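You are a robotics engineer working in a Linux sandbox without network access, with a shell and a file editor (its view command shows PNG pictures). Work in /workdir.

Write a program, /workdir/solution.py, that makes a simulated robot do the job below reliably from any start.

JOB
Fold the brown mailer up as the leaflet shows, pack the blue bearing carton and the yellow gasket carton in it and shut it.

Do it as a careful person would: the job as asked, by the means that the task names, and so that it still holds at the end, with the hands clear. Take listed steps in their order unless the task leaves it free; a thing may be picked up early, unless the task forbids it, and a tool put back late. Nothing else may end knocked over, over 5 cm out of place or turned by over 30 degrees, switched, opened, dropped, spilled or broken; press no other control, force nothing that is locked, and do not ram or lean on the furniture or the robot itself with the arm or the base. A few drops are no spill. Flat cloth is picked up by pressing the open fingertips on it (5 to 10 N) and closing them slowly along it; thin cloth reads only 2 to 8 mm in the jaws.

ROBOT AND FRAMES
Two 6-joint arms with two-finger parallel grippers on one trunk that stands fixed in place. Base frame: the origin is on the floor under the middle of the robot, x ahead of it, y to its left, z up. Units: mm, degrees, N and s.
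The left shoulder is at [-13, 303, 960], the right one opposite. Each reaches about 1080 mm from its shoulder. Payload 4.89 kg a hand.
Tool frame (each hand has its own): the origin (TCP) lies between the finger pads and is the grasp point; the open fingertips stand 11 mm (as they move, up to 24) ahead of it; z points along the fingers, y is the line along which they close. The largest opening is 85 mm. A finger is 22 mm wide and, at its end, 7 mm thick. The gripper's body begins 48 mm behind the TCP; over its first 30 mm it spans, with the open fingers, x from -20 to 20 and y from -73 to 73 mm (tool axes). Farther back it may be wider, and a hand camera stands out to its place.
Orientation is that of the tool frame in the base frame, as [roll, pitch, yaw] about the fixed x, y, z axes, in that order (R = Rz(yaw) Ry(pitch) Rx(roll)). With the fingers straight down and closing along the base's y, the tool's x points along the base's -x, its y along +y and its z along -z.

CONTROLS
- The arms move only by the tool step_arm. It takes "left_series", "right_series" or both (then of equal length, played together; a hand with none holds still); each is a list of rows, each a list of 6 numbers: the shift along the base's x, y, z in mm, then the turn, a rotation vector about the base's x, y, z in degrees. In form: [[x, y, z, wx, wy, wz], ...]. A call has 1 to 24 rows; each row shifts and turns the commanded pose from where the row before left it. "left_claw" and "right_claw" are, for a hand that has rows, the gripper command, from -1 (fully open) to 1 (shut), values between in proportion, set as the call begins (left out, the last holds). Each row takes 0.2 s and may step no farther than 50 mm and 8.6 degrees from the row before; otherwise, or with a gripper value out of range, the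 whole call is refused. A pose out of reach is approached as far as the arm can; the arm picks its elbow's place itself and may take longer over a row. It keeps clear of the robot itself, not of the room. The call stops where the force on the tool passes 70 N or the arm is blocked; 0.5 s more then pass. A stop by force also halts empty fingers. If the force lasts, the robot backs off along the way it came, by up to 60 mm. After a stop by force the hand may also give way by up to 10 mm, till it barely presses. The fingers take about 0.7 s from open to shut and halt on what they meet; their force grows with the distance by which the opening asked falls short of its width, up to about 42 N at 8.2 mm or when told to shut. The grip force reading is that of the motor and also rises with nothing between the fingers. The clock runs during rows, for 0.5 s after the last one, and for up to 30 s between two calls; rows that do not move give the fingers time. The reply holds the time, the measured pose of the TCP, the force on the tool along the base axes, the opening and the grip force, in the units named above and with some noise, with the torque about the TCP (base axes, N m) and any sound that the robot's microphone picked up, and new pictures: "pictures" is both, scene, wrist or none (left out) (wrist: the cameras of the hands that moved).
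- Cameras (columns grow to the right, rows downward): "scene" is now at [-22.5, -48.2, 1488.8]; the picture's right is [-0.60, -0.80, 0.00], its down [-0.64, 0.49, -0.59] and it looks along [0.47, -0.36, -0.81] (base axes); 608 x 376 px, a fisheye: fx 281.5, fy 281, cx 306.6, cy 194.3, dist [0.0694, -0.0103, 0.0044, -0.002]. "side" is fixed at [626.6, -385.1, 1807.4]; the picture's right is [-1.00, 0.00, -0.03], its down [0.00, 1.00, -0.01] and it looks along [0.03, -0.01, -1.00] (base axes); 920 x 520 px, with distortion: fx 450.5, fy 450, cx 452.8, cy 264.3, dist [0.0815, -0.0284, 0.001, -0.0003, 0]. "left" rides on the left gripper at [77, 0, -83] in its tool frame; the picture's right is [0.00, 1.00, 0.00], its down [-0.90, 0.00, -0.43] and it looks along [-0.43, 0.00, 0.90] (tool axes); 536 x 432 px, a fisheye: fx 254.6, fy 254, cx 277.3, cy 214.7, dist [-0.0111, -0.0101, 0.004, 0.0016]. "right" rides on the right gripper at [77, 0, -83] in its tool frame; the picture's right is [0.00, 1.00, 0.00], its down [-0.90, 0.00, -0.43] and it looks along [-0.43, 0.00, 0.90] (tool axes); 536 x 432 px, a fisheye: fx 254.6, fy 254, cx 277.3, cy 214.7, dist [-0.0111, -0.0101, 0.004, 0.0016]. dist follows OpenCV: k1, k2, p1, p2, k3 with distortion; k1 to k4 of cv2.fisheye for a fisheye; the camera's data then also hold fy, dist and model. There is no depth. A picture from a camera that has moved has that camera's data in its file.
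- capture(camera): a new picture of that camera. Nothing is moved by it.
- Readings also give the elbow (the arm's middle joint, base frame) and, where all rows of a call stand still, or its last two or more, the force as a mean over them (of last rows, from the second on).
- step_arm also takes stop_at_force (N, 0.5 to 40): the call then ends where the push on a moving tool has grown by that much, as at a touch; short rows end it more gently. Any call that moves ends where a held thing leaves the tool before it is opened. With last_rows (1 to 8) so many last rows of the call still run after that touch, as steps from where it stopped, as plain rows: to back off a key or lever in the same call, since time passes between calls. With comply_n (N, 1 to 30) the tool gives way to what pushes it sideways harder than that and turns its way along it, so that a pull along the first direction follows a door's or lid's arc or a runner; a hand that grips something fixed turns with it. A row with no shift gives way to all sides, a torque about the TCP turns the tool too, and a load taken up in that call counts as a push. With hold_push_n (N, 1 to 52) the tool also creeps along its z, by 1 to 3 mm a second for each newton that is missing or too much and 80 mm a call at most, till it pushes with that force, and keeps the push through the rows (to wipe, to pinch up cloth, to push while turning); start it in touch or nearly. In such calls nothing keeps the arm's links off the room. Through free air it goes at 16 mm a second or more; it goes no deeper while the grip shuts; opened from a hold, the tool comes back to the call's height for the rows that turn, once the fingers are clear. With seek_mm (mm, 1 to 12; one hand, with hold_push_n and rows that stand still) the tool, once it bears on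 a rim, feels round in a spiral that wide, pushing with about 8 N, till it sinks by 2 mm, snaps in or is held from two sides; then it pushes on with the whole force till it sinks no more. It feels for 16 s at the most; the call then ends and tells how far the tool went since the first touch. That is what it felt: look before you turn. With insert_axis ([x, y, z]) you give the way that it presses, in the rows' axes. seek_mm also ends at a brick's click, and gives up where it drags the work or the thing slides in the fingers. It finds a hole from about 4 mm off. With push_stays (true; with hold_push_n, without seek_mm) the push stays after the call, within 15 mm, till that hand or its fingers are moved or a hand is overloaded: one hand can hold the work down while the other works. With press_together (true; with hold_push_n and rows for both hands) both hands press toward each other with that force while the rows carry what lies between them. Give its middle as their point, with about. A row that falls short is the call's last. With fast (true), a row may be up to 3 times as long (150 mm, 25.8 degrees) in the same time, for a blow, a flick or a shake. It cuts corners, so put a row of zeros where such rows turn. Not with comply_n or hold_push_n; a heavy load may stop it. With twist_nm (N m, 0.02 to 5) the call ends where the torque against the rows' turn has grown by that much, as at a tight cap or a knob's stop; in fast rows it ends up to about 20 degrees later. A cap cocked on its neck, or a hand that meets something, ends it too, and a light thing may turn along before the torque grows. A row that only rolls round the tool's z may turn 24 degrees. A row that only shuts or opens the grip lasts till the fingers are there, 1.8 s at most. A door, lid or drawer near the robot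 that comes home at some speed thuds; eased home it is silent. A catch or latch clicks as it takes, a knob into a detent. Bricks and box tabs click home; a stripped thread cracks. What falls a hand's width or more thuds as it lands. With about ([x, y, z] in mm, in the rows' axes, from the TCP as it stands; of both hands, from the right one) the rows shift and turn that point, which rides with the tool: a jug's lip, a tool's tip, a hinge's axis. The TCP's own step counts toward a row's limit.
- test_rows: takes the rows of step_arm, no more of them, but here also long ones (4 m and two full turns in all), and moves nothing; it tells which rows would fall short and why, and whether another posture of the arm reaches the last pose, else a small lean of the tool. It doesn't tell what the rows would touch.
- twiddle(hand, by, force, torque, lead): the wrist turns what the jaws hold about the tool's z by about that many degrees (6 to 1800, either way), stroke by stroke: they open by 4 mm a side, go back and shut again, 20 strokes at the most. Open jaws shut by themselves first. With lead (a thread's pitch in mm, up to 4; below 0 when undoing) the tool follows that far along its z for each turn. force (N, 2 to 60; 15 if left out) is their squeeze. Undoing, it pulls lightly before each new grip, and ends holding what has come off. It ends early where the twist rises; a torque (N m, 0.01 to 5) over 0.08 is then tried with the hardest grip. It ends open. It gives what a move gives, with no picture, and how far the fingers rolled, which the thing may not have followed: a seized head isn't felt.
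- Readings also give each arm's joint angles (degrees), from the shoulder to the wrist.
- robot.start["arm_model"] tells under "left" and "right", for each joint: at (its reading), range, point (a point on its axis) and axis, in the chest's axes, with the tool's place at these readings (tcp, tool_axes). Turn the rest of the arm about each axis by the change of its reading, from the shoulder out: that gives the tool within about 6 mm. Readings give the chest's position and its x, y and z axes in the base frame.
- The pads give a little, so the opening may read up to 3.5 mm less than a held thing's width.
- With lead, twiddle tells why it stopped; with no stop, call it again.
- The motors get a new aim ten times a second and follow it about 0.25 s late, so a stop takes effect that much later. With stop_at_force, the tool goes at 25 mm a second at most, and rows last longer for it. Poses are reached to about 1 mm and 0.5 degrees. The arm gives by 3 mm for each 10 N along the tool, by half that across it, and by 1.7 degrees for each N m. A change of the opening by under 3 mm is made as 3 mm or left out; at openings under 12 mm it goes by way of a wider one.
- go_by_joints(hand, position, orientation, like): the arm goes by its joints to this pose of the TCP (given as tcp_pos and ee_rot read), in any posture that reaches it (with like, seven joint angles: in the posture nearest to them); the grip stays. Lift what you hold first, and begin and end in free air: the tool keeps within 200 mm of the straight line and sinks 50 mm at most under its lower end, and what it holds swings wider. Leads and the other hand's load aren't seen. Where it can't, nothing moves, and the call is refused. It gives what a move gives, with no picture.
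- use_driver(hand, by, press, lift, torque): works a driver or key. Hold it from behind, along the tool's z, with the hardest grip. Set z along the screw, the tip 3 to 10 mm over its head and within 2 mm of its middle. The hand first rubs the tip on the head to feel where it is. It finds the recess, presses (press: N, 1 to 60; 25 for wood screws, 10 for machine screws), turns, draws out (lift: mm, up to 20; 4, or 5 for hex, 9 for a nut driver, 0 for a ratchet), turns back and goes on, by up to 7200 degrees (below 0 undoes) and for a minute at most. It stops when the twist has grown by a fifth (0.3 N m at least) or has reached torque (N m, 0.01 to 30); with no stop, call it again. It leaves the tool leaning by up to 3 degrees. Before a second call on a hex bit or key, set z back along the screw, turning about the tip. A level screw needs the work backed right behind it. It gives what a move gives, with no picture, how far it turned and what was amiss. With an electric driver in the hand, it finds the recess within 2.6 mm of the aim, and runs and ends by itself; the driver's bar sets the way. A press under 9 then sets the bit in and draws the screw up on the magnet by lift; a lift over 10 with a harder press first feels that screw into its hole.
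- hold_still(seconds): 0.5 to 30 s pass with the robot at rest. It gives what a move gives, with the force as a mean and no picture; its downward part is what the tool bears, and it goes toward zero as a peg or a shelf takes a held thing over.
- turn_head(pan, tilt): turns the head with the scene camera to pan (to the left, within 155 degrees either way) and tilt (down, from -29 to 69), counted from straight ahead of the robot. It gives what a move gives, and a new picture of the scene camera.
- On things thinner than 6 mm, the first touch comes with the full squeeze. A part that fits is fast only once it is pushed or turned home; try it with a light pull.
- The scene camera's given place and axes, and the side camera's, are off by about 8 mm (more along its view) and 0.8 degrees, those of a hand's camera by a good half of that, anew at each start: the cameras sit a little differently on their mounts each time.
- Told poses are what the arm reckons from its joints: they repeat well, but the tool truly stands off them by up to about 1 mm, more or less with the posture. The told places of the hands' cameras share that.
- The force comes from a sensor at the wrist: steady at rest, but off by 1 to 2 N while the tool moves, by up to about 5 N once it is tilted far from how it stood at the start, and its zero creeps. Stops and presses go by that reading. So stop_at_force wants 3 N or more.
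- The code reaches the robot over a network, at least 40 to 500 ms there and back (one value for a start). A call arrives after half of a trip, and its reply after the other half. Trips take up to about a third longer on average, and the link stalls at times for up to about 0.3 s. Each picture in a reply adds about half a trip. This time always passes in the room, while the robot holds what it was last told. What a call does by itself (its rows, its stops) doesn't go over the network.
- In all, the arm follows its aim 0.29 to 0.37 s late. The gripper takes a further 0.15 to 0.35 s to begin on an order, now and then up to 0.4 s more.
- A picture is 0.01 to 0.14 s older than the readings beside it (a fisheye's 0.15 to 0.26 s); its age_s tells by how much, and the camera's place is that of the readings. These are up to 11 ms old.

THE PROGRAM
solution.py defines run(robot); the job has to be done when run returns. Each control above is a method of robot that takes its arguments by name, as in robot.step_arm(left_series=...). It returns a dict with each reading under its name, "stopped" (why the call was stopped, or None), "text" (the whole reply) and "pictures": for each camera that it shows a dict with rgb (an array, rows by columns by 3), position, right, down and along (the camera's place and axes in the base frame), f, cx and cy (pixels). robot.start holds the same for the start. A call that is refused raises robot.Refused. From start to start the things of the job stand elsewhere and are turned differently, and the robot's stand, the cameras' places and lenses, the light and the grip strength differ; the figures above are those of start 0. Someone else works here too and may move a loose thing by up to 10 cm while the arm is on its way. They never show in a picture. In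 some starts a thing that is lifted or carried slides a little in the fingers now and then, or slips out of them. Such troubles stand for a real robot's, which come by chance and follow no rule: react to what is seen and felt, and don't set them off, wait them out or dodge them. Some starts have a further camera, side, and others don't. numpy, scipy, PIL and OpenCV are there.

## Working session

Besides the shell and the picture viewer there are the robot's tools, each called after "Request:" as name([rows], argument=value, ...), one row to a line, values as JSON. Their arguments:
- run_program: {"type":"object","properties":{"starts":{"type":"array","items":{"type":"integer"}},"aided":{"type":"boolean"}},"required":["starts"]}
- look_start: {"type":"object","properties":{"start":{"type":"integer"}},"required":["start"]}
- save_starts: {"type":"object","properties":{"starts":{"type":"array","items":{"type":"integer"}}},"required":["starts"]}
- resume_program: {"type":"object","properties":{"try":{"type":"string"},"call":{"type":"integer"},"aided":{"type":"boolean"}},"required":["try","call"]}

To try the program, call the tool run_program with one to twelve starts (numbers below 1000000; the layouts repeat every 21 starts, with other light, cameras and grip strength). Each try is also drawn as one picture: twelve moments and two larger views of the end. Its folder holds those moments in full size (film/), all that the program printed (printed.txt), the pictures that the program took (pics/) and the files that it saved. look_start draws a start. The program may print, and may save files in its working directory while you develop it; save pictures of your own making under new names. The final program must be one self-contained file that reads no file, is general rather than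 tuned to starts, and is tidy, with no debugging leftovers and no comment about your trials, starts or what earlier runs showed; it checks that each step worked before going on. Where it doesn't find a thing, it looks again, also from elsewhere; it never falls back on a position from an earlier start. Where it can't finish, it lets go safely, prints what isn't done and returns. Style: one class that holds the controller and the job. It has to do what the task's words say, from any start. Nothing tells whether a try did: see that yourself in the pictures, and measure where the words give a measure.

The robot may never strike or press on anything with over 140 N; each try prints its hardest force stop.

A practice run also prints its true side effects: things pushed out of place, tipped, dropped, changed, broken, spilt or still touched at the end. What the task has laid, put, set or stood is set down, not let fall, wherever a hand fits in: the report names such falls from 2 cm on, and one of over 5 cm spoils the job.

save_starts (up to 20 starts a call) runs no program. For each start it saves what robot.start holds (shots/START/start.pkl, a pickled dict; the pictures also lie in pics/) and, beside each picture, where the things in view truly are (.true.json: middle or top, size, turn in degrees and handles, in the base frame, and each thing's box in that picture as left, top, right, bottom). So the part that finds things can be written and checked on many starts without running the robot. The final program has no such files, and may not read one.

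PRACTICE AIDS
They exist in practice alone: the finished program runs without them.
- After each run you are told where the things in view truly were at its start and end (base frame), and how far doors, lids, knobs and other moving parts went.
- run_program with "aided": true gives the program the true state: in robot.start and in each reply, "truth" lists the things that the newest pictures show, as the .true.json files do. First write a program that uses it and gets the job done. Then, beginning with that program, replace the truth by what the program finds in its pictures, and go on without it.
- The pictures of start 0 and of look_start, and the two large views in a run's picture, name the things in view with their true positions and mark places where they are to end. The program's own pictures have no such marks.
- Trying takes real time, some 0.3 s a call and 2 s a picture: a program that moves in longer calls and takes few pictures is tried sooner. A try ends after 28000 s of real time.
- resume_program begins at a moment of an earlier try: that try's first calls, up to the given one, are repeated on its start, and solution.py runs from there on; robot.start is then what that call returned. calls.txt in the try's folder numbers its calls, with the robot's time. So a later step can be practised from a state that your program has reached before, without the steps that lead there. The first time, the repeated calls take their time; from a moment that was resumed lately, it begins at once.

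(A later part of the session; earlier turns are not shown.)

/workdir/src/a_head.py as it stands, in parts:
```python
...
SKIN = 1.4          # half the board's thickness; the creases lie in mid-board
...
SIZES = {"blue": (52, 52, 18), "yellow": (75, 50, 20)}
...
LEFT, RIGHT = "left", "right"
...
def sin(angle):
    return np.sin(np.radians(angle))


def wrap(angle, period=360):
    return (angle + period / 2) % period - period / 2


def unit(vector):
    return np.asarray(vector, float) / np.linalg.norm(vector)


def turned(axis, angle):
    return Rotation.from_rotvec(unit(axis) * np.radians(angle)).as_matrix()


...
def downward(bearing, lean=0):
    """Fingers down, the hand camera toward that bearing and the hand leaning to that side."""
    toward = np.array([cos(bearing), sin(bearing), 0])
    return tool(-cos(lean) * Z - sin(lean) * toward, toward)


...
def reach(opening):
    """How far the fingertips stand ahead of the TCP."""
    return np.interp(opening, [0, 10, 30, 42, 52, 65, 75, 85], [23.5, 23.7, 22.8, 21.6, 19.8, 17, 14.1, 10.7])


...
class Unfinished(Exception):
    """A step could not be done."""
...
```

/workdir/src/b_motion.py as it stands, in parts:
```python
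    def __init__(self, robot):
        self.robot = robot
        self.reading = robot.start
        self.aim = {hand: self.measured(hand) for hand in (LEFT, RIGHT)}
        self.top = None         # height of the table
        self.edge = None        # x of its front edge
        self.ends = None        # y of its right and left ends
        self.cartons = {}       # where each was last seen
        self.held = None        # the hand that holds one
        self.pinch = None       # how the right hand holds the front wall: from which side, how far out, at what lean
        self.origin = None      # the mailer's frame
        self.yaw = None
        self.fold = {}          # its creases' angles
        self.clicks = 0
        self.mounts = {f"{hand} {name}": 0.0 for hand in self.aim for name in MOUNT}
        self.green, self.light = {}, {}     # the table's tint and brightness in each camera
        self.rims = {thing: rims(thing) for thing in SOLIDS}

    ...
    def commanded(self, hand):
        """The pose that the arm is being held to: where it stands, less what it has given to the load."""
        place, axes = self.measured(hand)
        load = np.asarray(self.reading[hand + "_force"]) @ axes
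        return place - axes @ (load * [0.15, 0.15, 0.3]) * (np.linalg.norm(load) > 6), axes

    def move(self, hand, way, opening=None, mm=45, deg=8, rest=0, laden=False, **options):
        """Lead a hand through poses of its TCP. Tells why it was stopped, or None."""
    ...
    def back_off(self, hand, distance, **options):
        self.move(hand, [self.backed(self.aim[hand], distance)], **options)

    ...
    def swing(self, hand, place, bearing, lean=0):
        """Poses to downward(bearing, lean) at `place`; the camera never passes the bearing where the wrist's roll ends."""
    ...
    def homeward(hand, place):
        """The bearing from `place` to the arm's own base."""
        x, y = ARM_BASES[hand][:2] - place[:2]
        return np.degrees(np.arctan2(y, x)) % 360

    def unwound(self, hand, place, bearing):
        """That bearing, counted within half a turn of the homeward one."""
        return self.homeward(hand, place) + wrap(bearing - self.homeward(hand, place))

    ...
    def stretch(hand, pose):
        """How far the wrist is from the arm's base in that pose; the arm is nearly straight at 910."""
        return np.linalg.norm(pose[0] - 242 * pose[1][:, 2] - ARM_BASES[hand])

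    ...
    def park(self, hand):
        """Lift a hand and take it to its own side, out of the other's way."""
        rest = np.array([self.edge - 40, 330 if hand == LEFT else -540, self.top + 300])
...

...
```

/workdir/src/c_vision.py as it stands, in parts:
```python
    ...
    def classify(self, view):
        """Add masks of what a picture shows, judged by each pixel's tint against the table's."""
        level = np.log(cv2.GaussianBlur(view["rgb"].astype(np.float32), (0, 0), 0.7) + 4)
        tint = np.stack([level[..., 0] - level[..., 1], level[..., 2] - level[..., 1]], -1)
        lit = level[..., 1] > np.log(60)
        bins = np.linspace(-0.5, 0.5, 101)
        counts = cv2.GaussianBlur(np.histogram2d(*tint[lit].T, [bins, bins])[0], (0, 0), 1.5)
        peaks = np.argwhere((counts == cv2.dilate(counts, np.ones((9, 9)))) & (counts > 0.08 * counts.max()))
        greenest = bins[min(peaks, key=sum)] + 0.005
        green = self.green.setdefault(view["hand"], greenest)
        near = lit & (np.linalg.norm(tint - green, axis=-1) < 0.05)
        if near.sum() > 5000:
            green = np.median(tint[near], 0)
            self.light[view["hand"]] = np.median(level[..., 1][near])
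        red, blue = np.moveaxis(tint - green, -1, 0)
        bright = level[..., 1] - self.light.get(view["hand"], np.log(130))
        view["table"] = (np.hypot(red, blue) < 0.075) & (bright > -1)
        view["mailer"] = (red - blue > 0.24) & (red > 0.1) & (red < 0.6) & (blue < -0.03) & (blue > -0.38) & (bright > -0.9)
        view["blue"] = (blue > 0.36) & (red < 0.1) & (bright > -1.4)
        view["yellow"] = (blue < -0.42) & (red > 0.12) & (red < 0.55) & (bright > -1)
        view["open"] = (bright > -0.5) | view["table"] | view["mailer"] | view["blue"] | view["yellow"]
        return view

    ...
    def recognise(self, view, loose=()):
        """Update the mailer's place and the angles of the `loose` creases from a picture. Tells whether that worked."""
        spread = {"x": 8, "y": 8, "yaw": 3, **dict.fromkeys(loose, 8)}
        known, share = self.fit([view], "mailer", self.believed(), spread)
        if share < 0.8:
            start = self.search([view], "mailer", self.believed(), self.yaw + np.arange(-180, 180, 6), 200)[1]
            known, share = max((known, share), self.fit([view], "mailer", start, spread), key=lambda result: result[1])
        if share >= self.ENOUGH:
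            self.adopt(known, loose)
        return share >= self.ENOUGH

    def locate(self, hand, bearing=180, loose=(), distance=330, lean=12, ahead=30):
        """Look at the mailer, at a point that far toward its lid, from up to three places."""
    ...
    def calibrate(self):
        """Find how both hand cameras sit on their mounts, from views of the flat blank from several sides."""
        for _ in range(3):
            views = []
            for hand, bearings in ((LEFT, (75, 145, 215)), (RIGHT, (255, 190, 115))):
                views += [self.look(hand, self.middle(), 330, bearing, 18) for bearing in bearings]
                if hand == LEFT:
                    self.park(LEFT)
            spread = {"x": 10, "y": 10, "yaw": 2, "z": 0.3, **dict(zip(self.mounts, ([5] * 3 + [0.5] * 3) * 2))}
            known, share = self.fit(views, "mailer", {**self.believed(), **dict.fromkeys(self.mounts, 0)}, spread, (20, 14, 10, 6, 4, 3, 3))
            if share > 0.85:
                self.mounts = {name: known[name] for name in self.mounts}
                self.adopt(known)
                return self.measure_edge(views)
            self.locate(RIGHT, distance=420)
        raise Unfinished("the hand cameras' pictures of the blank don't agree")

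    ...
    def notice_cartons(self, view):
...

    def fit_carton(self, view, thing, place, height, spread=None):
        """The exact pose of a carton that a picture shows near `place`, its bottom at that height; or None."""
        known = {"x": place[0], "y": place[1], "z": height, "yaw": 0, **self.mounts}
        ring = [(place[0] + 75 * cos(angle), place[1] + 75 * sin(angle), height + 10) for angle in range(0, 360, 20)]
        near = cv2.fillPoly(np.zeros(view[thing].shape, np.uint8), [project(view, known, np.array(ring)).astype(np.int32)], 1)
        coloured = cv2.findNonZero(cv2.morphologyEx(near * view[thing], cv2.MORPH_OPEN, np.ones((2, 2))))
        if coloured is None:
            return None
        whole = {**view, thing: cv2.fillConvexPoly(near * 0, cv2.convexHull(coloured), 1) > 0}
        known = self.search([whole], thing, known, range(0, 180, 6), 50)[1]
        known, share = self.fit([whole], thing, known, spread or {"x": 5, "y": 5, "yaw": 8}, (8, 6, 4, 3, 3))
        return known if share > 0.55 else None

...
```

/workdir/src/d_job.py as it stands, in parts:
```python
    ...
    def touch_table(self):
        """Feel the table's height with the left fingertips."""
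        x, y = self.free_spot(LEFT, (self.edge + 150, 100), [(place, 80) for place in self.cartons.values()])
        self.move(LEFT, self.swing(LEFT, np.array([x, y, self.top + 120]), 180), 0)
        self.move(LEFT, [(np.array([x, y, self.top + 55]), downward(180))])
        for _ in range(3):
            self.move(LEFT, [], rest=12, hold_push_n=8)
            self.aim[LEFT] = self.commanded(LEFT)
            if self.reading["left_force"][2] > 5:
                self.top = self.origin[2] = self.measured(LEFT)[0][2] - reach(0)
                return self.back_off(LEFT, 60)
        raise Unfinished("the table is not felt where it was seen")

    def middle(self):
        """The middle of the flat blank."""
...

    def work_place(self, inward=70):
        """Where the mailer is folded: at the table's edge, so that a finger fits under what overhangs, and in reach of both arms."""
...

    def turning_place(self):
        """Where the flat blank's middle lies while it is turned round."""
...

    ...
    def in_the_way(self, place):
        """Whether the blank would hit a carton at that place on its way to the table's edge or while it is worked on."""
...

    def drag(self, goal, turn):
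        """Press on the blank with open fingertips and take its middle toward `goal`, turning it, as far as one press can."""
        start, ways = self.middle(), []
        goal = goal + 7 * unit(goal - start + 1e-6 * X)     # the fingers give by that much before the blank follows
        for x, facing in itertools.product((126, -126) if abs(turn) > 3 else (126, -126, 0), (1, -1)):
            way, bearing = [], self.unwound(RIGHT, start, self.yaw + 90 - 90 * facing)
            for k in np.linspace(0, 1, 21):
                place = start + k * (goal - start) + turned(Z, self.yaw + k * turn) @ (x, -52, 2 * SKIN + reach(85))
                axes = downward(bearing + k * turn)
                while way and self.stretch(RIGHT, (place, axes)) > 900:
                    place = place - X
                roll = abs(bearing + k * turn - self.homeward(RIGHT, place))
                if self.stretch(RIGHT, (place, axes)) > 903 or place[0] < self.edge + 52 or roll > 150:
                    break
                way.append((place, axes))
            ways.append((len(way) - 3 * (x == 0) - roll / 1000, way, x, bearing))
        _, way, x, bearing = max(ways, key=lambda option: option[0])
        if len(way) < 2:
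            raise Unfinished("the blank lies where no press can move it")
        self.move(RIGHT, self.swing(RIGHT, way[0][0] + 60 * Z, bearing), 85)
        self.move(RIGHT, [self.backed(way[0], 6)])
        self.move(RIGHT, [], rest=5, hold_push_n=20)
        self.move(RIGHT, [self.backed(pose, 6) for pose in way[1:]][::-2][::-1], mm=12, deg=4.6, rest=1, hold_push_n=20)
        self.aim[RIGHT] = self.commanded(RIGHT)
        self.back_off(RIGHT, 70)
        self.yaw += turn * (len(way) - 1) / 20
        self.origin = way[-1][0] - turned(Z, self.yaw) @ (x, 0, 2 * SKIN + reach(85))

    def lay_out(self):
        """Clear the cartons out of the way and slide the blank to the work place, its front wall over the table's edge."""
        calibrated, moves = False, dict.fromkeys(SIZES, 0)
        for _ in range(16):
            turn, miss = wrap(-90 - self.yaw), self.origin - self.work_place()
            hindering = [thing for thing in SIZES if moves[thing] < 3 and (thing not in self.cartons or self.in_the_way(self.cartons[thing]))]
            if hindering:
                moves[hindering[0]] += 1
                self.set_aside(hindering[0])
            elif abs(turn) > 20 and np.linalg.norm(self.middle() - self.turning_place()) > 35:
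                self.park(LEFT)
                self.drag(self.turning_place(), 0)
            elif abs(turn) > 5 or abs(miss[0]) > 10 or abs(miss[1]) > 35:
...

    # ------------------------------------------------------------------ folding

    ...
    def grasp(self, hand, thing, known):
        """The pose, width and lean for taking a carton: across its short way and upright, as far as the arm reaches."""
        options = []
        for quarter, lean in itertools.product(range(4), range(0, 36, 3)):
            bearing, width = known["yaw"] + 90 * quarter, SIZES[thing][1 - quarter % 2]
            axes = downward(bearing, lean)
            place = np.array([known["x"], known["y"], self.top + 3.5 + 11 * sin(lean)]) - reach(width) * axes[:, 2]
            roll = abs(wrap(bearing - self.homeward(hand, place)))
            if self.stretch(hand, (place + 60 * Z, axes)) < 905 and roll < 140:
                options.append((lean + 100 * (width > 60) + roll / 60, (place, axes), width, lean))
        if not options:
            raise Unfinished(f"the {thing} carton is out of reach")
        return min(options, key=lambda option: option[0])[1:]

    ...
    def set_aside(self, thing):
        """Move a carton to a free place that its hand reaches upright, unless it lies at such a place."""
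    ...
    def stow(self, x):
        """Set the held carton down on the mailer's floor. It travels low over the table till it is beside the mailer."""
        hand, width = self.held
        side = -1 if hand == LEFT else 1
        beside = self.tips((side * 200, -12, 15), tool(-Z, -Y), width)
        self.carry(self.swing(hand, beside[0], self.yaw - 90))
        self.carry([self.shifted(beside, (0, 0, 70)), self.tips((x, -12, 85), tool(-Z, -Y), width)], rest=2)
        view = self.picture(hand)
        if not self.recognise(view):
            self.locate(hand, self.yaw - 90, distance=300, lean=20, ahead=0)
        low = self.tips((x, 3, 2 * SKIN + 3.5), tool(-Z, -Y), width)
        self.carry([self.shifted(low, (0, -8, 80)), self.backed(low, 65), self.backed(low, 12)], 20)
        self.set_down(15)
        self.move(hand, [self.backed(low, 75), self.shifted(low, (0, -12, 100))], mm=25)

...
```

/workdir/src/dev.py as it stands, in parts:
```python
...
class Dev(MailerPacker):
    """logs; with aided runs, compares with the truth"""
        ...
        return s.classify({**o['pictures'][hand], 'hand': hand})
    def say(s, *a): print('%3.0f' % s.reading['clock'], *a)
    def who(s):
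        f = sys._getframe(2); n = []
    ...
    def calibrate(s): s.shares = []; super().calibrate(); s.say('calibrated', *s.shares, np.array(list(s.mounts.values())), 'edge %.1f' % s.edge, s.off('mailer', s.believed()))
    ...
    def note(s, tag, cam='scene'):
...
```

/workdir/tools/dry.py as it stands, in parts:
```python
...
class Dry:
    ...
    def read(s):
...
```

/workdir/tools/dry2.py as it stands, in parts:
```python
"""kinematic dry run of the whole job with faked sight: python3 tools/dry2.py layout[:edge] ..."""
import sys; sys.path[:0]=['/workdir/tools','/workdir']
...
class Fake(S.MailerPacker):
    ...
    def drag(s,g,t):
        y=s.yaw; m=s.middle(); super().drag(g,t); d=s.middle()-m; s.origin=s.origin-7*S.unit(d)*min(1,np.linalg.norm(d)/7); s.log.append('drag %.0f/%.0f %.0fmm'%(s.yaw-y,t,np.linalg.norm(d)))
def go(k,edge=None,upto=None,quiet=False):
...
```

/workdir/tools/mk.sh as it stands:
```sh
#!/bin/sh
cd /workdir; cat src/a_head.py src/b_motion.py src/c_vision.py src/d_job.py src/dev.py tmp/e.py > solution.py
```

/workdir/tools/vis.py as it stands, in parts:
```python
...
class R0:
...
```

View /workdir/tmp/m.png

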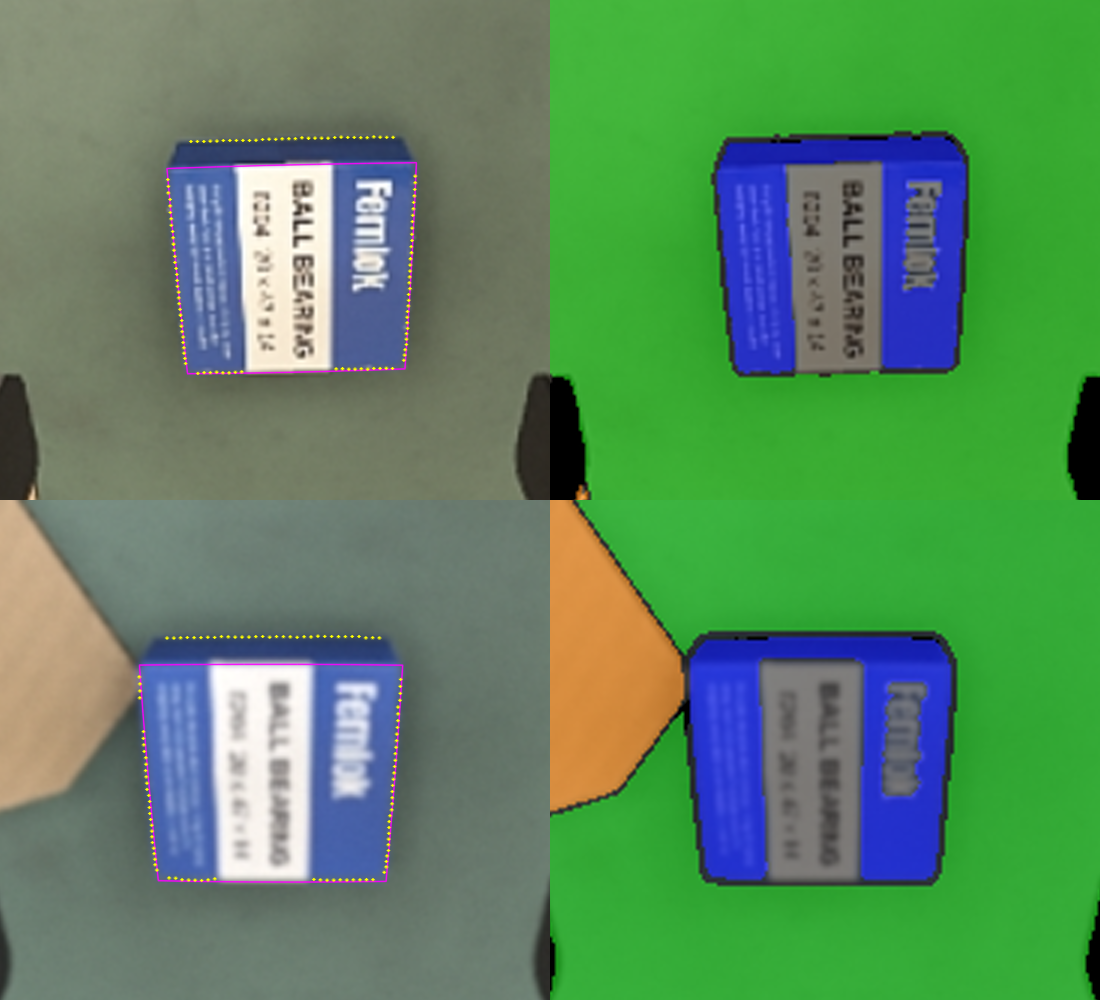

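```bash
cd /workdir; python3 - <<'E'
v=open('src/c_vision.py').read()
v=v.replace('''        view["open"] = (bright > -0.5) | view["table"] | view["mailer"] | view["blue"] | view["yellow"]
''','''        shown = (bright > -0.5) | view["table"] | view["mailer"] | view["blue"] | view["yellow"]
        view["open"] = cv2.morphologyEx(shown.astype(np.uint8), cv2.MORPH_CLOSE, np.ones((3, 3))) > 0     # not behind the gripper
''')
v=v.replace('''spread = {"x": 8, "y": 8, "yaw": 3, **dict.fromkeys(loose, 8)}''','''spread = {"x": 8, "y": 8, "z": 0.7 if self.calibrated else 6, "yaw": 3, **dict.fromkeys(loose, 8)}''')
v=v.replace('place, height, spread=None):','place, height):').replace('''spread or {"x": 5, "y": 5, "yaw": 8}, (8''','''{"x": 5, "y": 5, "z": 1.5 if self.calibrated else 6, "yaw": 8}, (8''')
v=v.replace('''                self.mounts = {name: known[name] for name in self.mounts}
''','''                self.mounts, self.calibrated = {name: known[name] for name in self.mounts}, True
''')
open('src/c_vision.py','w').write(v)
b=open('src/b_motion.py').read()
b=b.replace('''        self.green, self.light''','''        self.calibrated = False
        self.green, self.light''')
open('src/b_motion.py','w').write(b)
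d=open('src/d_job.py').read()
def swap(start,end,new):
    global d
    i=d.index(start); j=d.index(end,i+1) if end else len(d)
    d=d[:i]+new+d[j:]
d=d.replace('[0][2] - reach(0)','[0][2] - 24').replace('self.top + 3.5 + 11 * sin(lean)','self.top + 4.5 + 11 * sin(lean)').replace('(x, 3, 2 * SKIN + 3.5)','(x, 3, 2 * SKIN + 4.5)')
swap('    def drag','    # ------------------------------------------------------------------ folding','''    def drag(self, goal, turn):
        """Press on the blank with open fingertips and take its middle toward `goal`, turning it, as far as one press can."""
        start, ways = self.middle(), []
        # The fingers give and creep on the board, so they have to lead it.
        shift = 1.08 * (goal - start) + 9 * unit(goal - start + 1e-6 * X)
        turn = np.clip(turn, -130, 130)
        roll = 1.2 * turn + np.clip(turn, -4, 4)
        for x, facing in itertools.product((126, -126) if abs(turn) > 3 else (126, -126, 0), (1, -1)):
            way, bearing = [], self.unwound(RIGHT, start, self.yaw + 90 - 90 * facing)
            for k in np.linspace(0, 1, 21):
                place = start + k * shift + turned(Z, self.yaw + k * turn) @ (x, -52, 2 * SKIN + reach(85) + 6)
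                axes = downward(bearing + k * roll)
                while way and self.stretch(RIGHT, (place, axes)) > 900:
                    place = place - X
                twist = abs(bearing + k * roll - self.homeward(RIGHT, place))
                if self.stretch(RIGHT, (place, axes)) > 903 or place[0] < self.edge + 50 or twist > 150:
                    break
                way.append((place, axes))
            ways.append((len(way) - 3 * (x == 0) - twist / 1000, way, x, bearing))
        _, way, x, bearing = max(ways, key=lambda option: option[0])
        if len(way) < 2:
            raise Unfinished("the blank lies where no press can move it")
        self.move(RIGHT, self.swing(RIGHT, way[0][0] + 55 * Z, bearing), 85)
        self.move(RIGHT, way[:1])
        self.move(RIGHT, [], rest=5, hold_push_n=20)
        self.move(RIGHT, way[:0:-2][::-1], mm=12, deg=5.5, rest=1, hold_push_n=20)
        self.aim[RIGHT] = self.commanded(RIGHT)
        self.back_off(RIGHT, 70)
        self.yaw += turn * (len(way) - 1) / 20
        self.origin = way[-1][0] - turned(Z, self.yaw) @ (x, 0, 2 * SKIN + reach(85) + 6) - 9 * unit(shift)

    def lay_out(self):
        """Clear the cartons out of the way and slide the blank to the work place, its front wall over the table's edge."""
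        moves = dict.fromkeys(SIZES, 0)
        for _ in range(16):
            hindering = [thing for thing in SIZES if moves[thing] < 3 and (thing not in self.cartons or self.in_the_way(self.cartons[thing]))]
            turn = wrap(-90 - self.yaw)
            overhang = self.edge - (self.origin + turned(Z, self.yaw) @ (-48, -94, 0))[0]     # where the fingertips will be
            if hindering:
                moves[hindering[0]] += 1
                self.set_aside(hindering[0])
            elif abs(turn) > 10 or not 13 < overhang < 40 or abs(self.origin[1] - self.work_place()[1]) > 40:
                self.park(LEFT)
                if abs(turn) > 45 and np.linalg.norm(self.middle() - self.turning_place()) > 50:
                    self.drag(self.turning_place(), 0)
                else:
                    self.drag(self.turning_place() if abs(turn) > 130 else self.work_place(66) + 52 * X, turn)
                self.notice_cartons(self.locate(RIGHT, distance=400, lean=15, ahead=52))
            elif not self.calibrated:
                self.park(RIGHT)
                self.calibrate()
            else:
                return
        raise Unfinished("the blank could not be brought to the table's edge")

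''')
open('src/d_job.py','w').write(d)
s=open('src/dev.py').read()
s=s.replace("def say(s, *a): print('%3.0f' % s.reading['clock'], *a)","def say(s, *a):\n        with open('log.txt', 'a') as f: print('%3.0f' % s.reading['clock'], *a, file=f)")
s+='''    def go(s, *steps):
        try:
            for n in steps or ['work']: getattr(s, n)()
        except Exception as e:
            import traceback; s.say('FAILED', traceback.format_exc()[-500:]); print('FAILED', repr(e))
        s.note('end')
'''
open('src/dev.py','w').write(s)
f=open('tools/dry2.py').read()
f=f.replace('s.origin=s.origin-7*S.unit(d)*min(1,np.linalg.norm(d)/7); ','s.origin=s.origin-.07*d; ').replace('763.5','764')
open('tools/dry2.py','w').write(f)
E
cat > tmp/e.py <<'E'
def run(robot):
    Dev.notes=('raise_back','fold_ear','roll_side','lock_side','flatten_wing','free_wing','tilt_lid','roll_tuck','lower_lid','press_lid')
    Dev(robot).go()
E
tools/mk.sh;  Q=1 UPTO=lay_out python3 tools/dry2.py 1 2 3 6 10 13 14:693 18 20 2>&1 | tail -40 | sed "s/'//g"; Q=1 python3 tools/dry2.py 14:693 | cut -c1-100
```

```text
1 edge 628 t124 l err0 jump14 gap241 margin29 r err0 jump8 gap297 margin41 [pick blue lean0 w52, drag 0/0 153mm, drag -130/-148 1mm, drag -18/-18 54mm]
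2 edge 628 t128 l err0 jump13 gap241 margin29 r err0 jump11 gap227 margin31 [pick blue lean9 w52, drag 0/0 247mm, drag 130/133 1mm, drag 3/3 54mm]
3 edge 588 t108 l err0 jump11 gap287 margin37 r err0 jump14 gap297 margin28 [pick blue lean0 w52, drag 0/0 205mm, drag -127/-127 53mm]
6 edge 580 t130 l err0 jump16 gap287 margin27 r err0 jump8 gap227 margin54 [pick blue lean0 w52, pick yellow lean0 w50, drag 0/0 248mm, drag 75/75 53mm]
10 edge 584 t124 l err0 jump16 gap287 margin28 r err0 jump8 gap227 margin52 [pick blue lean0 w52, drag 0/0 110mm, drag 130/167 0mm, drag 37/37 54mm]
13 edge 588 t81 l err0 jump11 gap287 margin37 r err0 jump8 gap297 margin33 [drag 0/0 157mm, drag -87/-87 54mm]
Traceback (most recent call last):
  File "/workdir/tools/dry2.py", line 56, in <module>
    k,_,e=a.partition(:); go(int(k),int(e) if e else None,os.environ.get(UPTO),bool(os.environ.get(Q)))
                            ~~^^^^^^^^^^^^^^^^^^^^^^^^^^^^^^^^^^^^^^^^^^^^^^^^^^^^^^^^^^^^^^^^^^^^^^^^^^^^^^^
  File "/workdir/tools/dry2.py", line 48, in go
    getattr(x,n)()
    ~~~~~~~~~~~~^^
  File "/workdir/solution.py", line 703, in lay_out
    self.drag(self.turning_place() if abs(turn) > 130 else self.work_place(66) + 52 * X, turn)
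    ~~~~~~~~~^^^^^^^^^^^^^^^^^^^^^^^^^^^^^^^^^^^^^^^^^^^^^^^^^^^^^^^^^^^^^^^^^^^^^^^^^^^^^^^^^
  File "/workdir/tools/dry2.py", line 39, in drag
    y=s.yaw; m=s.middle(); super().drag(g,t); d=s.middle()-m; s.origin=s.origin-.07*d; s.log.append(drag %.0f/%.0f %.0fmm%(s.yaw-y,t,np.linalg.norm(d)))
                           ~~~~~~~~~~~~^^^^^
  File "/workdir/solution.py", line 678, in drag
    raise Unfinished("the blank lies where no press can move it")
solution.Unfinished: the blank lies where no press can move it
Traceback (most recent call last):
  File "/workdir/tools/dry2.py", line 56, in <module>
    k,_,e=a.partition(':'); go(int(k),int(e) if e else None,os.environ.get('UPTO'),bool(os.environ.get('Q')))
                            ~~^^^^^^^^^^^^^^^^^^^^^^^^^^^^^^^^^^^^^^^^^^^^^^^^^^^^^^^^^^^^^^^^^^^^^^^^^^^^^^^
  File "/workdir/tools/dry2.py", line 48, in go
    getattr(x,n)()
    ~~~~~~~~~~~~^^
  File "/workdir/solution.py", line 703, in lay_out
    self.drag(self.turning_place() if abs(turn) > 130 else self.work_place(66) + 52 * X, turn)
    ~~~~~~~~~^^^^^^^^^^^^^^^^^^^^^^^^^^^^^^^^^^^^^^^^^^^^^^^^^^^^^^^^^^^^^^^^^^^^^^^^^^^^^^^^^
  File "/workdir/tools/dry2.py", line 39, in drag
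    y=s.yaw; m=s.middle(); super().drag(g,t); d=s.middle()-m; s.origin=s.origin-.07*d; s.log.append('drag %.0f/%.0f %.0fmm'%(s.yaw-y,t,np.linalg.norm(d)))
                           ~~~~~~~~~~~~^^^^^
  File "/workdir/solution.py", line 678, in drag
    raise Unfinished("the blank lies where no press can move it")
solution.Unfinished: the blank lies where no press can move it
```

```bash
cd /workdir; python3 - <<'E'
d=open('src/d_job.py').read()
d=d.replace('''        if len(way) < 2:
            raise Unfinished("the blank lies where no press can move it")
''','''        if len(way) < 4:
            return False
''').replace(''' - 9 * unit(shift)
''',''' - 9 * unit(shift)
        return True
''').replace('''turning it, as far as one press can."""''','''turning it, as far as one press can.

        Tells whether a press was within reach.
        """''')
d=d.replace('''                if abs(turn) > 45 and np.linalg.norm(self.middle() - self.turning_place()) > 50:
                    self.drag(self.turning_place(), 0)
                else:
                    self.drag(self.turning_place() if abs(turn) > 130 else self.work_place(66) + 52 * X, turn)
''','''                cramped = abs(turn) > 45 and np.linalg.norm(self.middle() - self.turning_place()) > 50
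                if cramped or not self.drag(self.turning_place() if abs(turn) > 130 else self.work_place(66) + 52 * X, turn):
                    self.drag(self.turning_place(), 0) or self.drag(self.middle() + 40 * X, 0)
''')
open('src/d_job.py','w').write(d)
f=open('tools/dry2.py').read()
f=f.replace("super().drag(g,t); d=s.middle()-m;","r=super().drag(g,t); d=s.middle()-m;").replace("%(s.yaw-y,t,np.linalg.norm(d)))","%(s.yaw-y,t,np.linalg.norm(d))); return r")
open('tools/dry2.py','w').write(f)
E
tools/mk.sh; cat > tmp/k.py <<'E'
from vis import *
import collections
class P(S.MailerPacker):
    def move(s,h,way,*a,**k):
        if way: s.aim[h]=way[-1]
    def commanded(s,h): return s.aim[h]
    def park(s,h): pass
    def locate(s,*a,**k): s.far=max(s.far,s.middle()[0]-s.edge)
    def notice_cartons(s,v): pass
    def in_the_way(s,p): return False
    def drag(s,g,t):
        m=s.middle(); y=s.yaw; r=super().drag(g,t); s.origin=s.origin-.07*(s.middle()-m); s.n+=r; s.log.append((round(s.yaw-y),*np.round(s.middle()[:2]-(s.edge,0)).astype(int).tolist())); return r
g=np.random.default_rng(0); C=collections.Counter(); bad=0
for i in range(400):
    x=P(R0()); x.calibrated=True; x.top=740; x.edge=g.choice([590,643,695]); x.ends=(-900,300); x.cartons={'blue':0,'yellow':0}; x.n=0; x.log=[]; x.far=0
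    x.yaw=y0=g.uniform(-180,180); m=np.array([min(x.edge+g.uniform(50,300),930),g.uniform(-470,-140),740]); x.origin=m-S.turned(S.Z,x.yaw)@(0,52,0)
    try: x.lay_out(); C[x.n]+=1
    except S.Unfinished:
        bad+=1
        if bad<6: print(x.edge,m,round(y0),x.log[:7])
print(sorted(C.items()),bad)
E
PYTHONPATH=tools:$PYTHONPATH python3 tmp/k.py
```

```text
695 [ 755.2 -464.5  740. ] -83 [(0, 60, -465), (0, 60, -465), (0, 60, -465), (0, 60, -465), (0, 60, -465), (0, 60, -465), (0, 60, -465)]
643 [ 921.2 -269.8  740. ] 113 [(0, 278, -270), (0, 278, -270), (0, 278, -270), (0, 278, -270), (0, 278, -270), (0, 278, -270), (0, 278, -270)]
590 [ 671.1 -374.9  740. ] -99 [(0, 81, -375), (0, 81, -375), (0, 81, -375), (0, 81, -375), (0, 81, -375), (0, 81, -375), (0, 81, -375)]
695 [ 930.  -388.4  740. ] 89 [(0, 235, -388), (0, 235, -388), (0, 235, -388), (0, 235, -388), (0, 235, -388), (0, 235, -388), (0, 235, -388)]
643 [ 930.  -275.3  740. ] 98 [(0, 287, -275), (0, 287, -275), (0, 287, -275), (0, 287, -275), (0, 287, -275), (0, 287, -275), (0, 287, -275)]
[(1, 102), (2, 171), (3, 102), (4, 3)] 22
```

```bash
cd /workdir; python3 - <<'E'
d=open('src/d_job.py').read()
d=d.replace('''        for x, facing in itertools.product((126, -126) if abs(turn) > 3 else (126, -126, 0), (1, -1)):
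''','''        points = [(126, 0), (-126, 0)] + [(0, 0), (0, 174)] * int(abs(turn) < 3)     # only a small panel turns with them
        for (x, y), facing in itertools.product(points, (1, -1)):
            point = np.array([x, y, 2 * SKIN + reach(85) + 6])
''').replace('@ (x, -52, 2 * SKIN + reach(85) + 6)','@ (point - 52 * Y)').replace('way, x, bearing','way, point, bearing').replace('@ (x, 0, 2 * SKIN + reach(85) + 6)','@ point').replace('self.drag(self.turning_place(), 0) or self.drag(self.middle() + 40 * X, 0)','self.drag(self.turning_place(), 0)')
open('src/d_job.py','w').write(d)
E
tools/mk.sh; PYTHONPATH=tools:$PYTHONPATH python3 tmp/k.py;  Q=1 python3 tools/dry2.py 14:693 | cut -c1-220
```

```text
695 [ 755.2 -464.5  740. ] -83 [(0, 60, -465), (0, 70, -169), (0, 70, -169), (0, 70, -170), (0, 70, -170), (0, 70, -170), (0, 70, -170)]
695 [ 781.  -222.9  740. ] -97 [(0, 86, -223), (0, 70, -170), (0, 70, -170), (0, 70, -170), (0, 70, -170), (0, 70, -170), (0, 70, -170)]
695 [ 930.  -372.3  740. ] 52 [(0, 103, -211), (0, 70, -170), (-130, 70, -170), (0, 70, -170), (0, 70, -170), (0, 70, -170), (0, 70, -170)]
695 [ 930.  -458.7  740. ] 134 [(0, 120, -258), (0, 70, -170), (124, 70, -170), (0, 70, -170), (0, 70, -170), (0, 70, -170), (0, 70, -170)]
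695 [ 780.1 -150.2  740. ] -85 [(0, 85, -150), (0, 70, -170), (0, 70, -170), (0, 70, -170), (0, 70, -170), (0, 70, -170), (0, 70, -170)]
[(1, 103), (2, 179), (3, 100), (4, 13)] 5
Traceback (most recent call last):
  File "/workdir/tools/dry2.py", line 56, in <module>
    k,_,e=a.partition(':'); go(int(k),int(e) if e else None,os.environ.get('UPTO'),bool(os.environ.get('Q')))
                            ~~^^^^^^^^^^^^^^^^^^^^^^^^^^^^^^^^^^^^^^^^^^^^^^^^^^^^^^^^^^^^^^^^^^^^^^^^^^^^^^^
  File "/workdir/tools/dry2.py", line 48, in go
    getattr(x,n)()
    ~~~~~~~~~~~~^^
  File "/workdir/solution.py", line 715, in lay_out
    raise Unfinished("the blank could not be brought to the table's edge")
solution.Unfinished: the blank could not be brought to the table's edge
```

```bash
cd /workdir; ls src tools tmp | head -150; wc -l src/*
```

```text
src:
a_head.py
b_motion.py
c_vision.py
d_job.py
dev.py

tmp:
a.png
avg.png
avg.py
avg2.py
b.png
bf.py
c.py
e.py
e_full.py
e_part.py
edges.json
g.py
k.py
lf.py
m.png
r_0_left.png
r_0_right.png
r_0_side.png
r_10_left.png
r_10_right.png
r_10_side.png
r_11_left.png
r_11_right.png
r_11_side.png
r_12_left.png
r_12_right.png
r_12_side.png
r_13_left.png
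r_13_right.png
r_13_side.png
r_14_left.png
r_14_right.png
r_14_side.png
r_15_left.png
r_15_right.png
r_15_side.png
r_16_left.png
r_16_right.png
r_16_side.png
r_17_left.png
r_17_right.png
r_17_side.png
r_18_left.png
r_18_right.png
r_18_side.png
r_19_left.png
r_19_right.png
r_19_side.png
r_1_left.png
r_1_right.png
r_1_side.png
r_20_left.png
r_20_right.png
r_20_side.png
r_21_left.png
r_21_right.png
r_21_side.png
r_22_left.png
r_22_right.png
r_22_side.png
r_23_left.png
r_23_right.png
r_23_side.png
r_24_left.png
r_24_right.png
r_24_side.png
r_25_left.png
r_25_right.png
r_25_side.png
r_26_left.png
r_26_right.png
r_26_side.png
r_27_left.png
r_27_right.png
r_27_side.png
r_28_left.png
r_28_right.png
r_28_side.png
r_29_left.png
r_29_right.png
r_29_side.png
r_2_left.png
r_2_right.png
r_2_side.png
r_30_left.png
r_30_right.png
r_30_side.png
r_31_left.png
r_31_right.png
r_31_side.png
r_32_left.png
r_32_right.png
r_32_side.png
r_33_left.png
r_33_right.png
r_33_side.png
r_34_left.png
r_34_right.png
r_34_side.png
r_35_left.png
r_35_right.png
r_35_side.png
r_36_left.png
r_36_right.png
r_36_side.png
r_37_left.png
r_37_right.png
r_37_side.png
r_38_left.png
r_38_right.png
r_38_side.png
r_39_left.png
r_39_right.png
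r_39_side.png
r_3_left.png
r_3_right.png
r_3_side.png
r_4_left.png
r_4_right.png
r_4_side.png
r_5_left.png
r_5_right.png
r_5_side.png
r_6_left.png
r_6_right.png
r_6_side.png
r_7_left.png
r_7_right.png
r_7_side.png
r_8_left.png
r_8_right.png
r_8_side.png
r_9_left.png
r_9_right.png
r_9_side.png
src_old
tb.py
v.png
v1.py
v2.py
v3.py
v4.py
  189 src/a_head.py
  161 src/b_motion.py
  257 src/c_vision.py
  557 src/d_job.py
   70 src/dev.py
 1234 total
```

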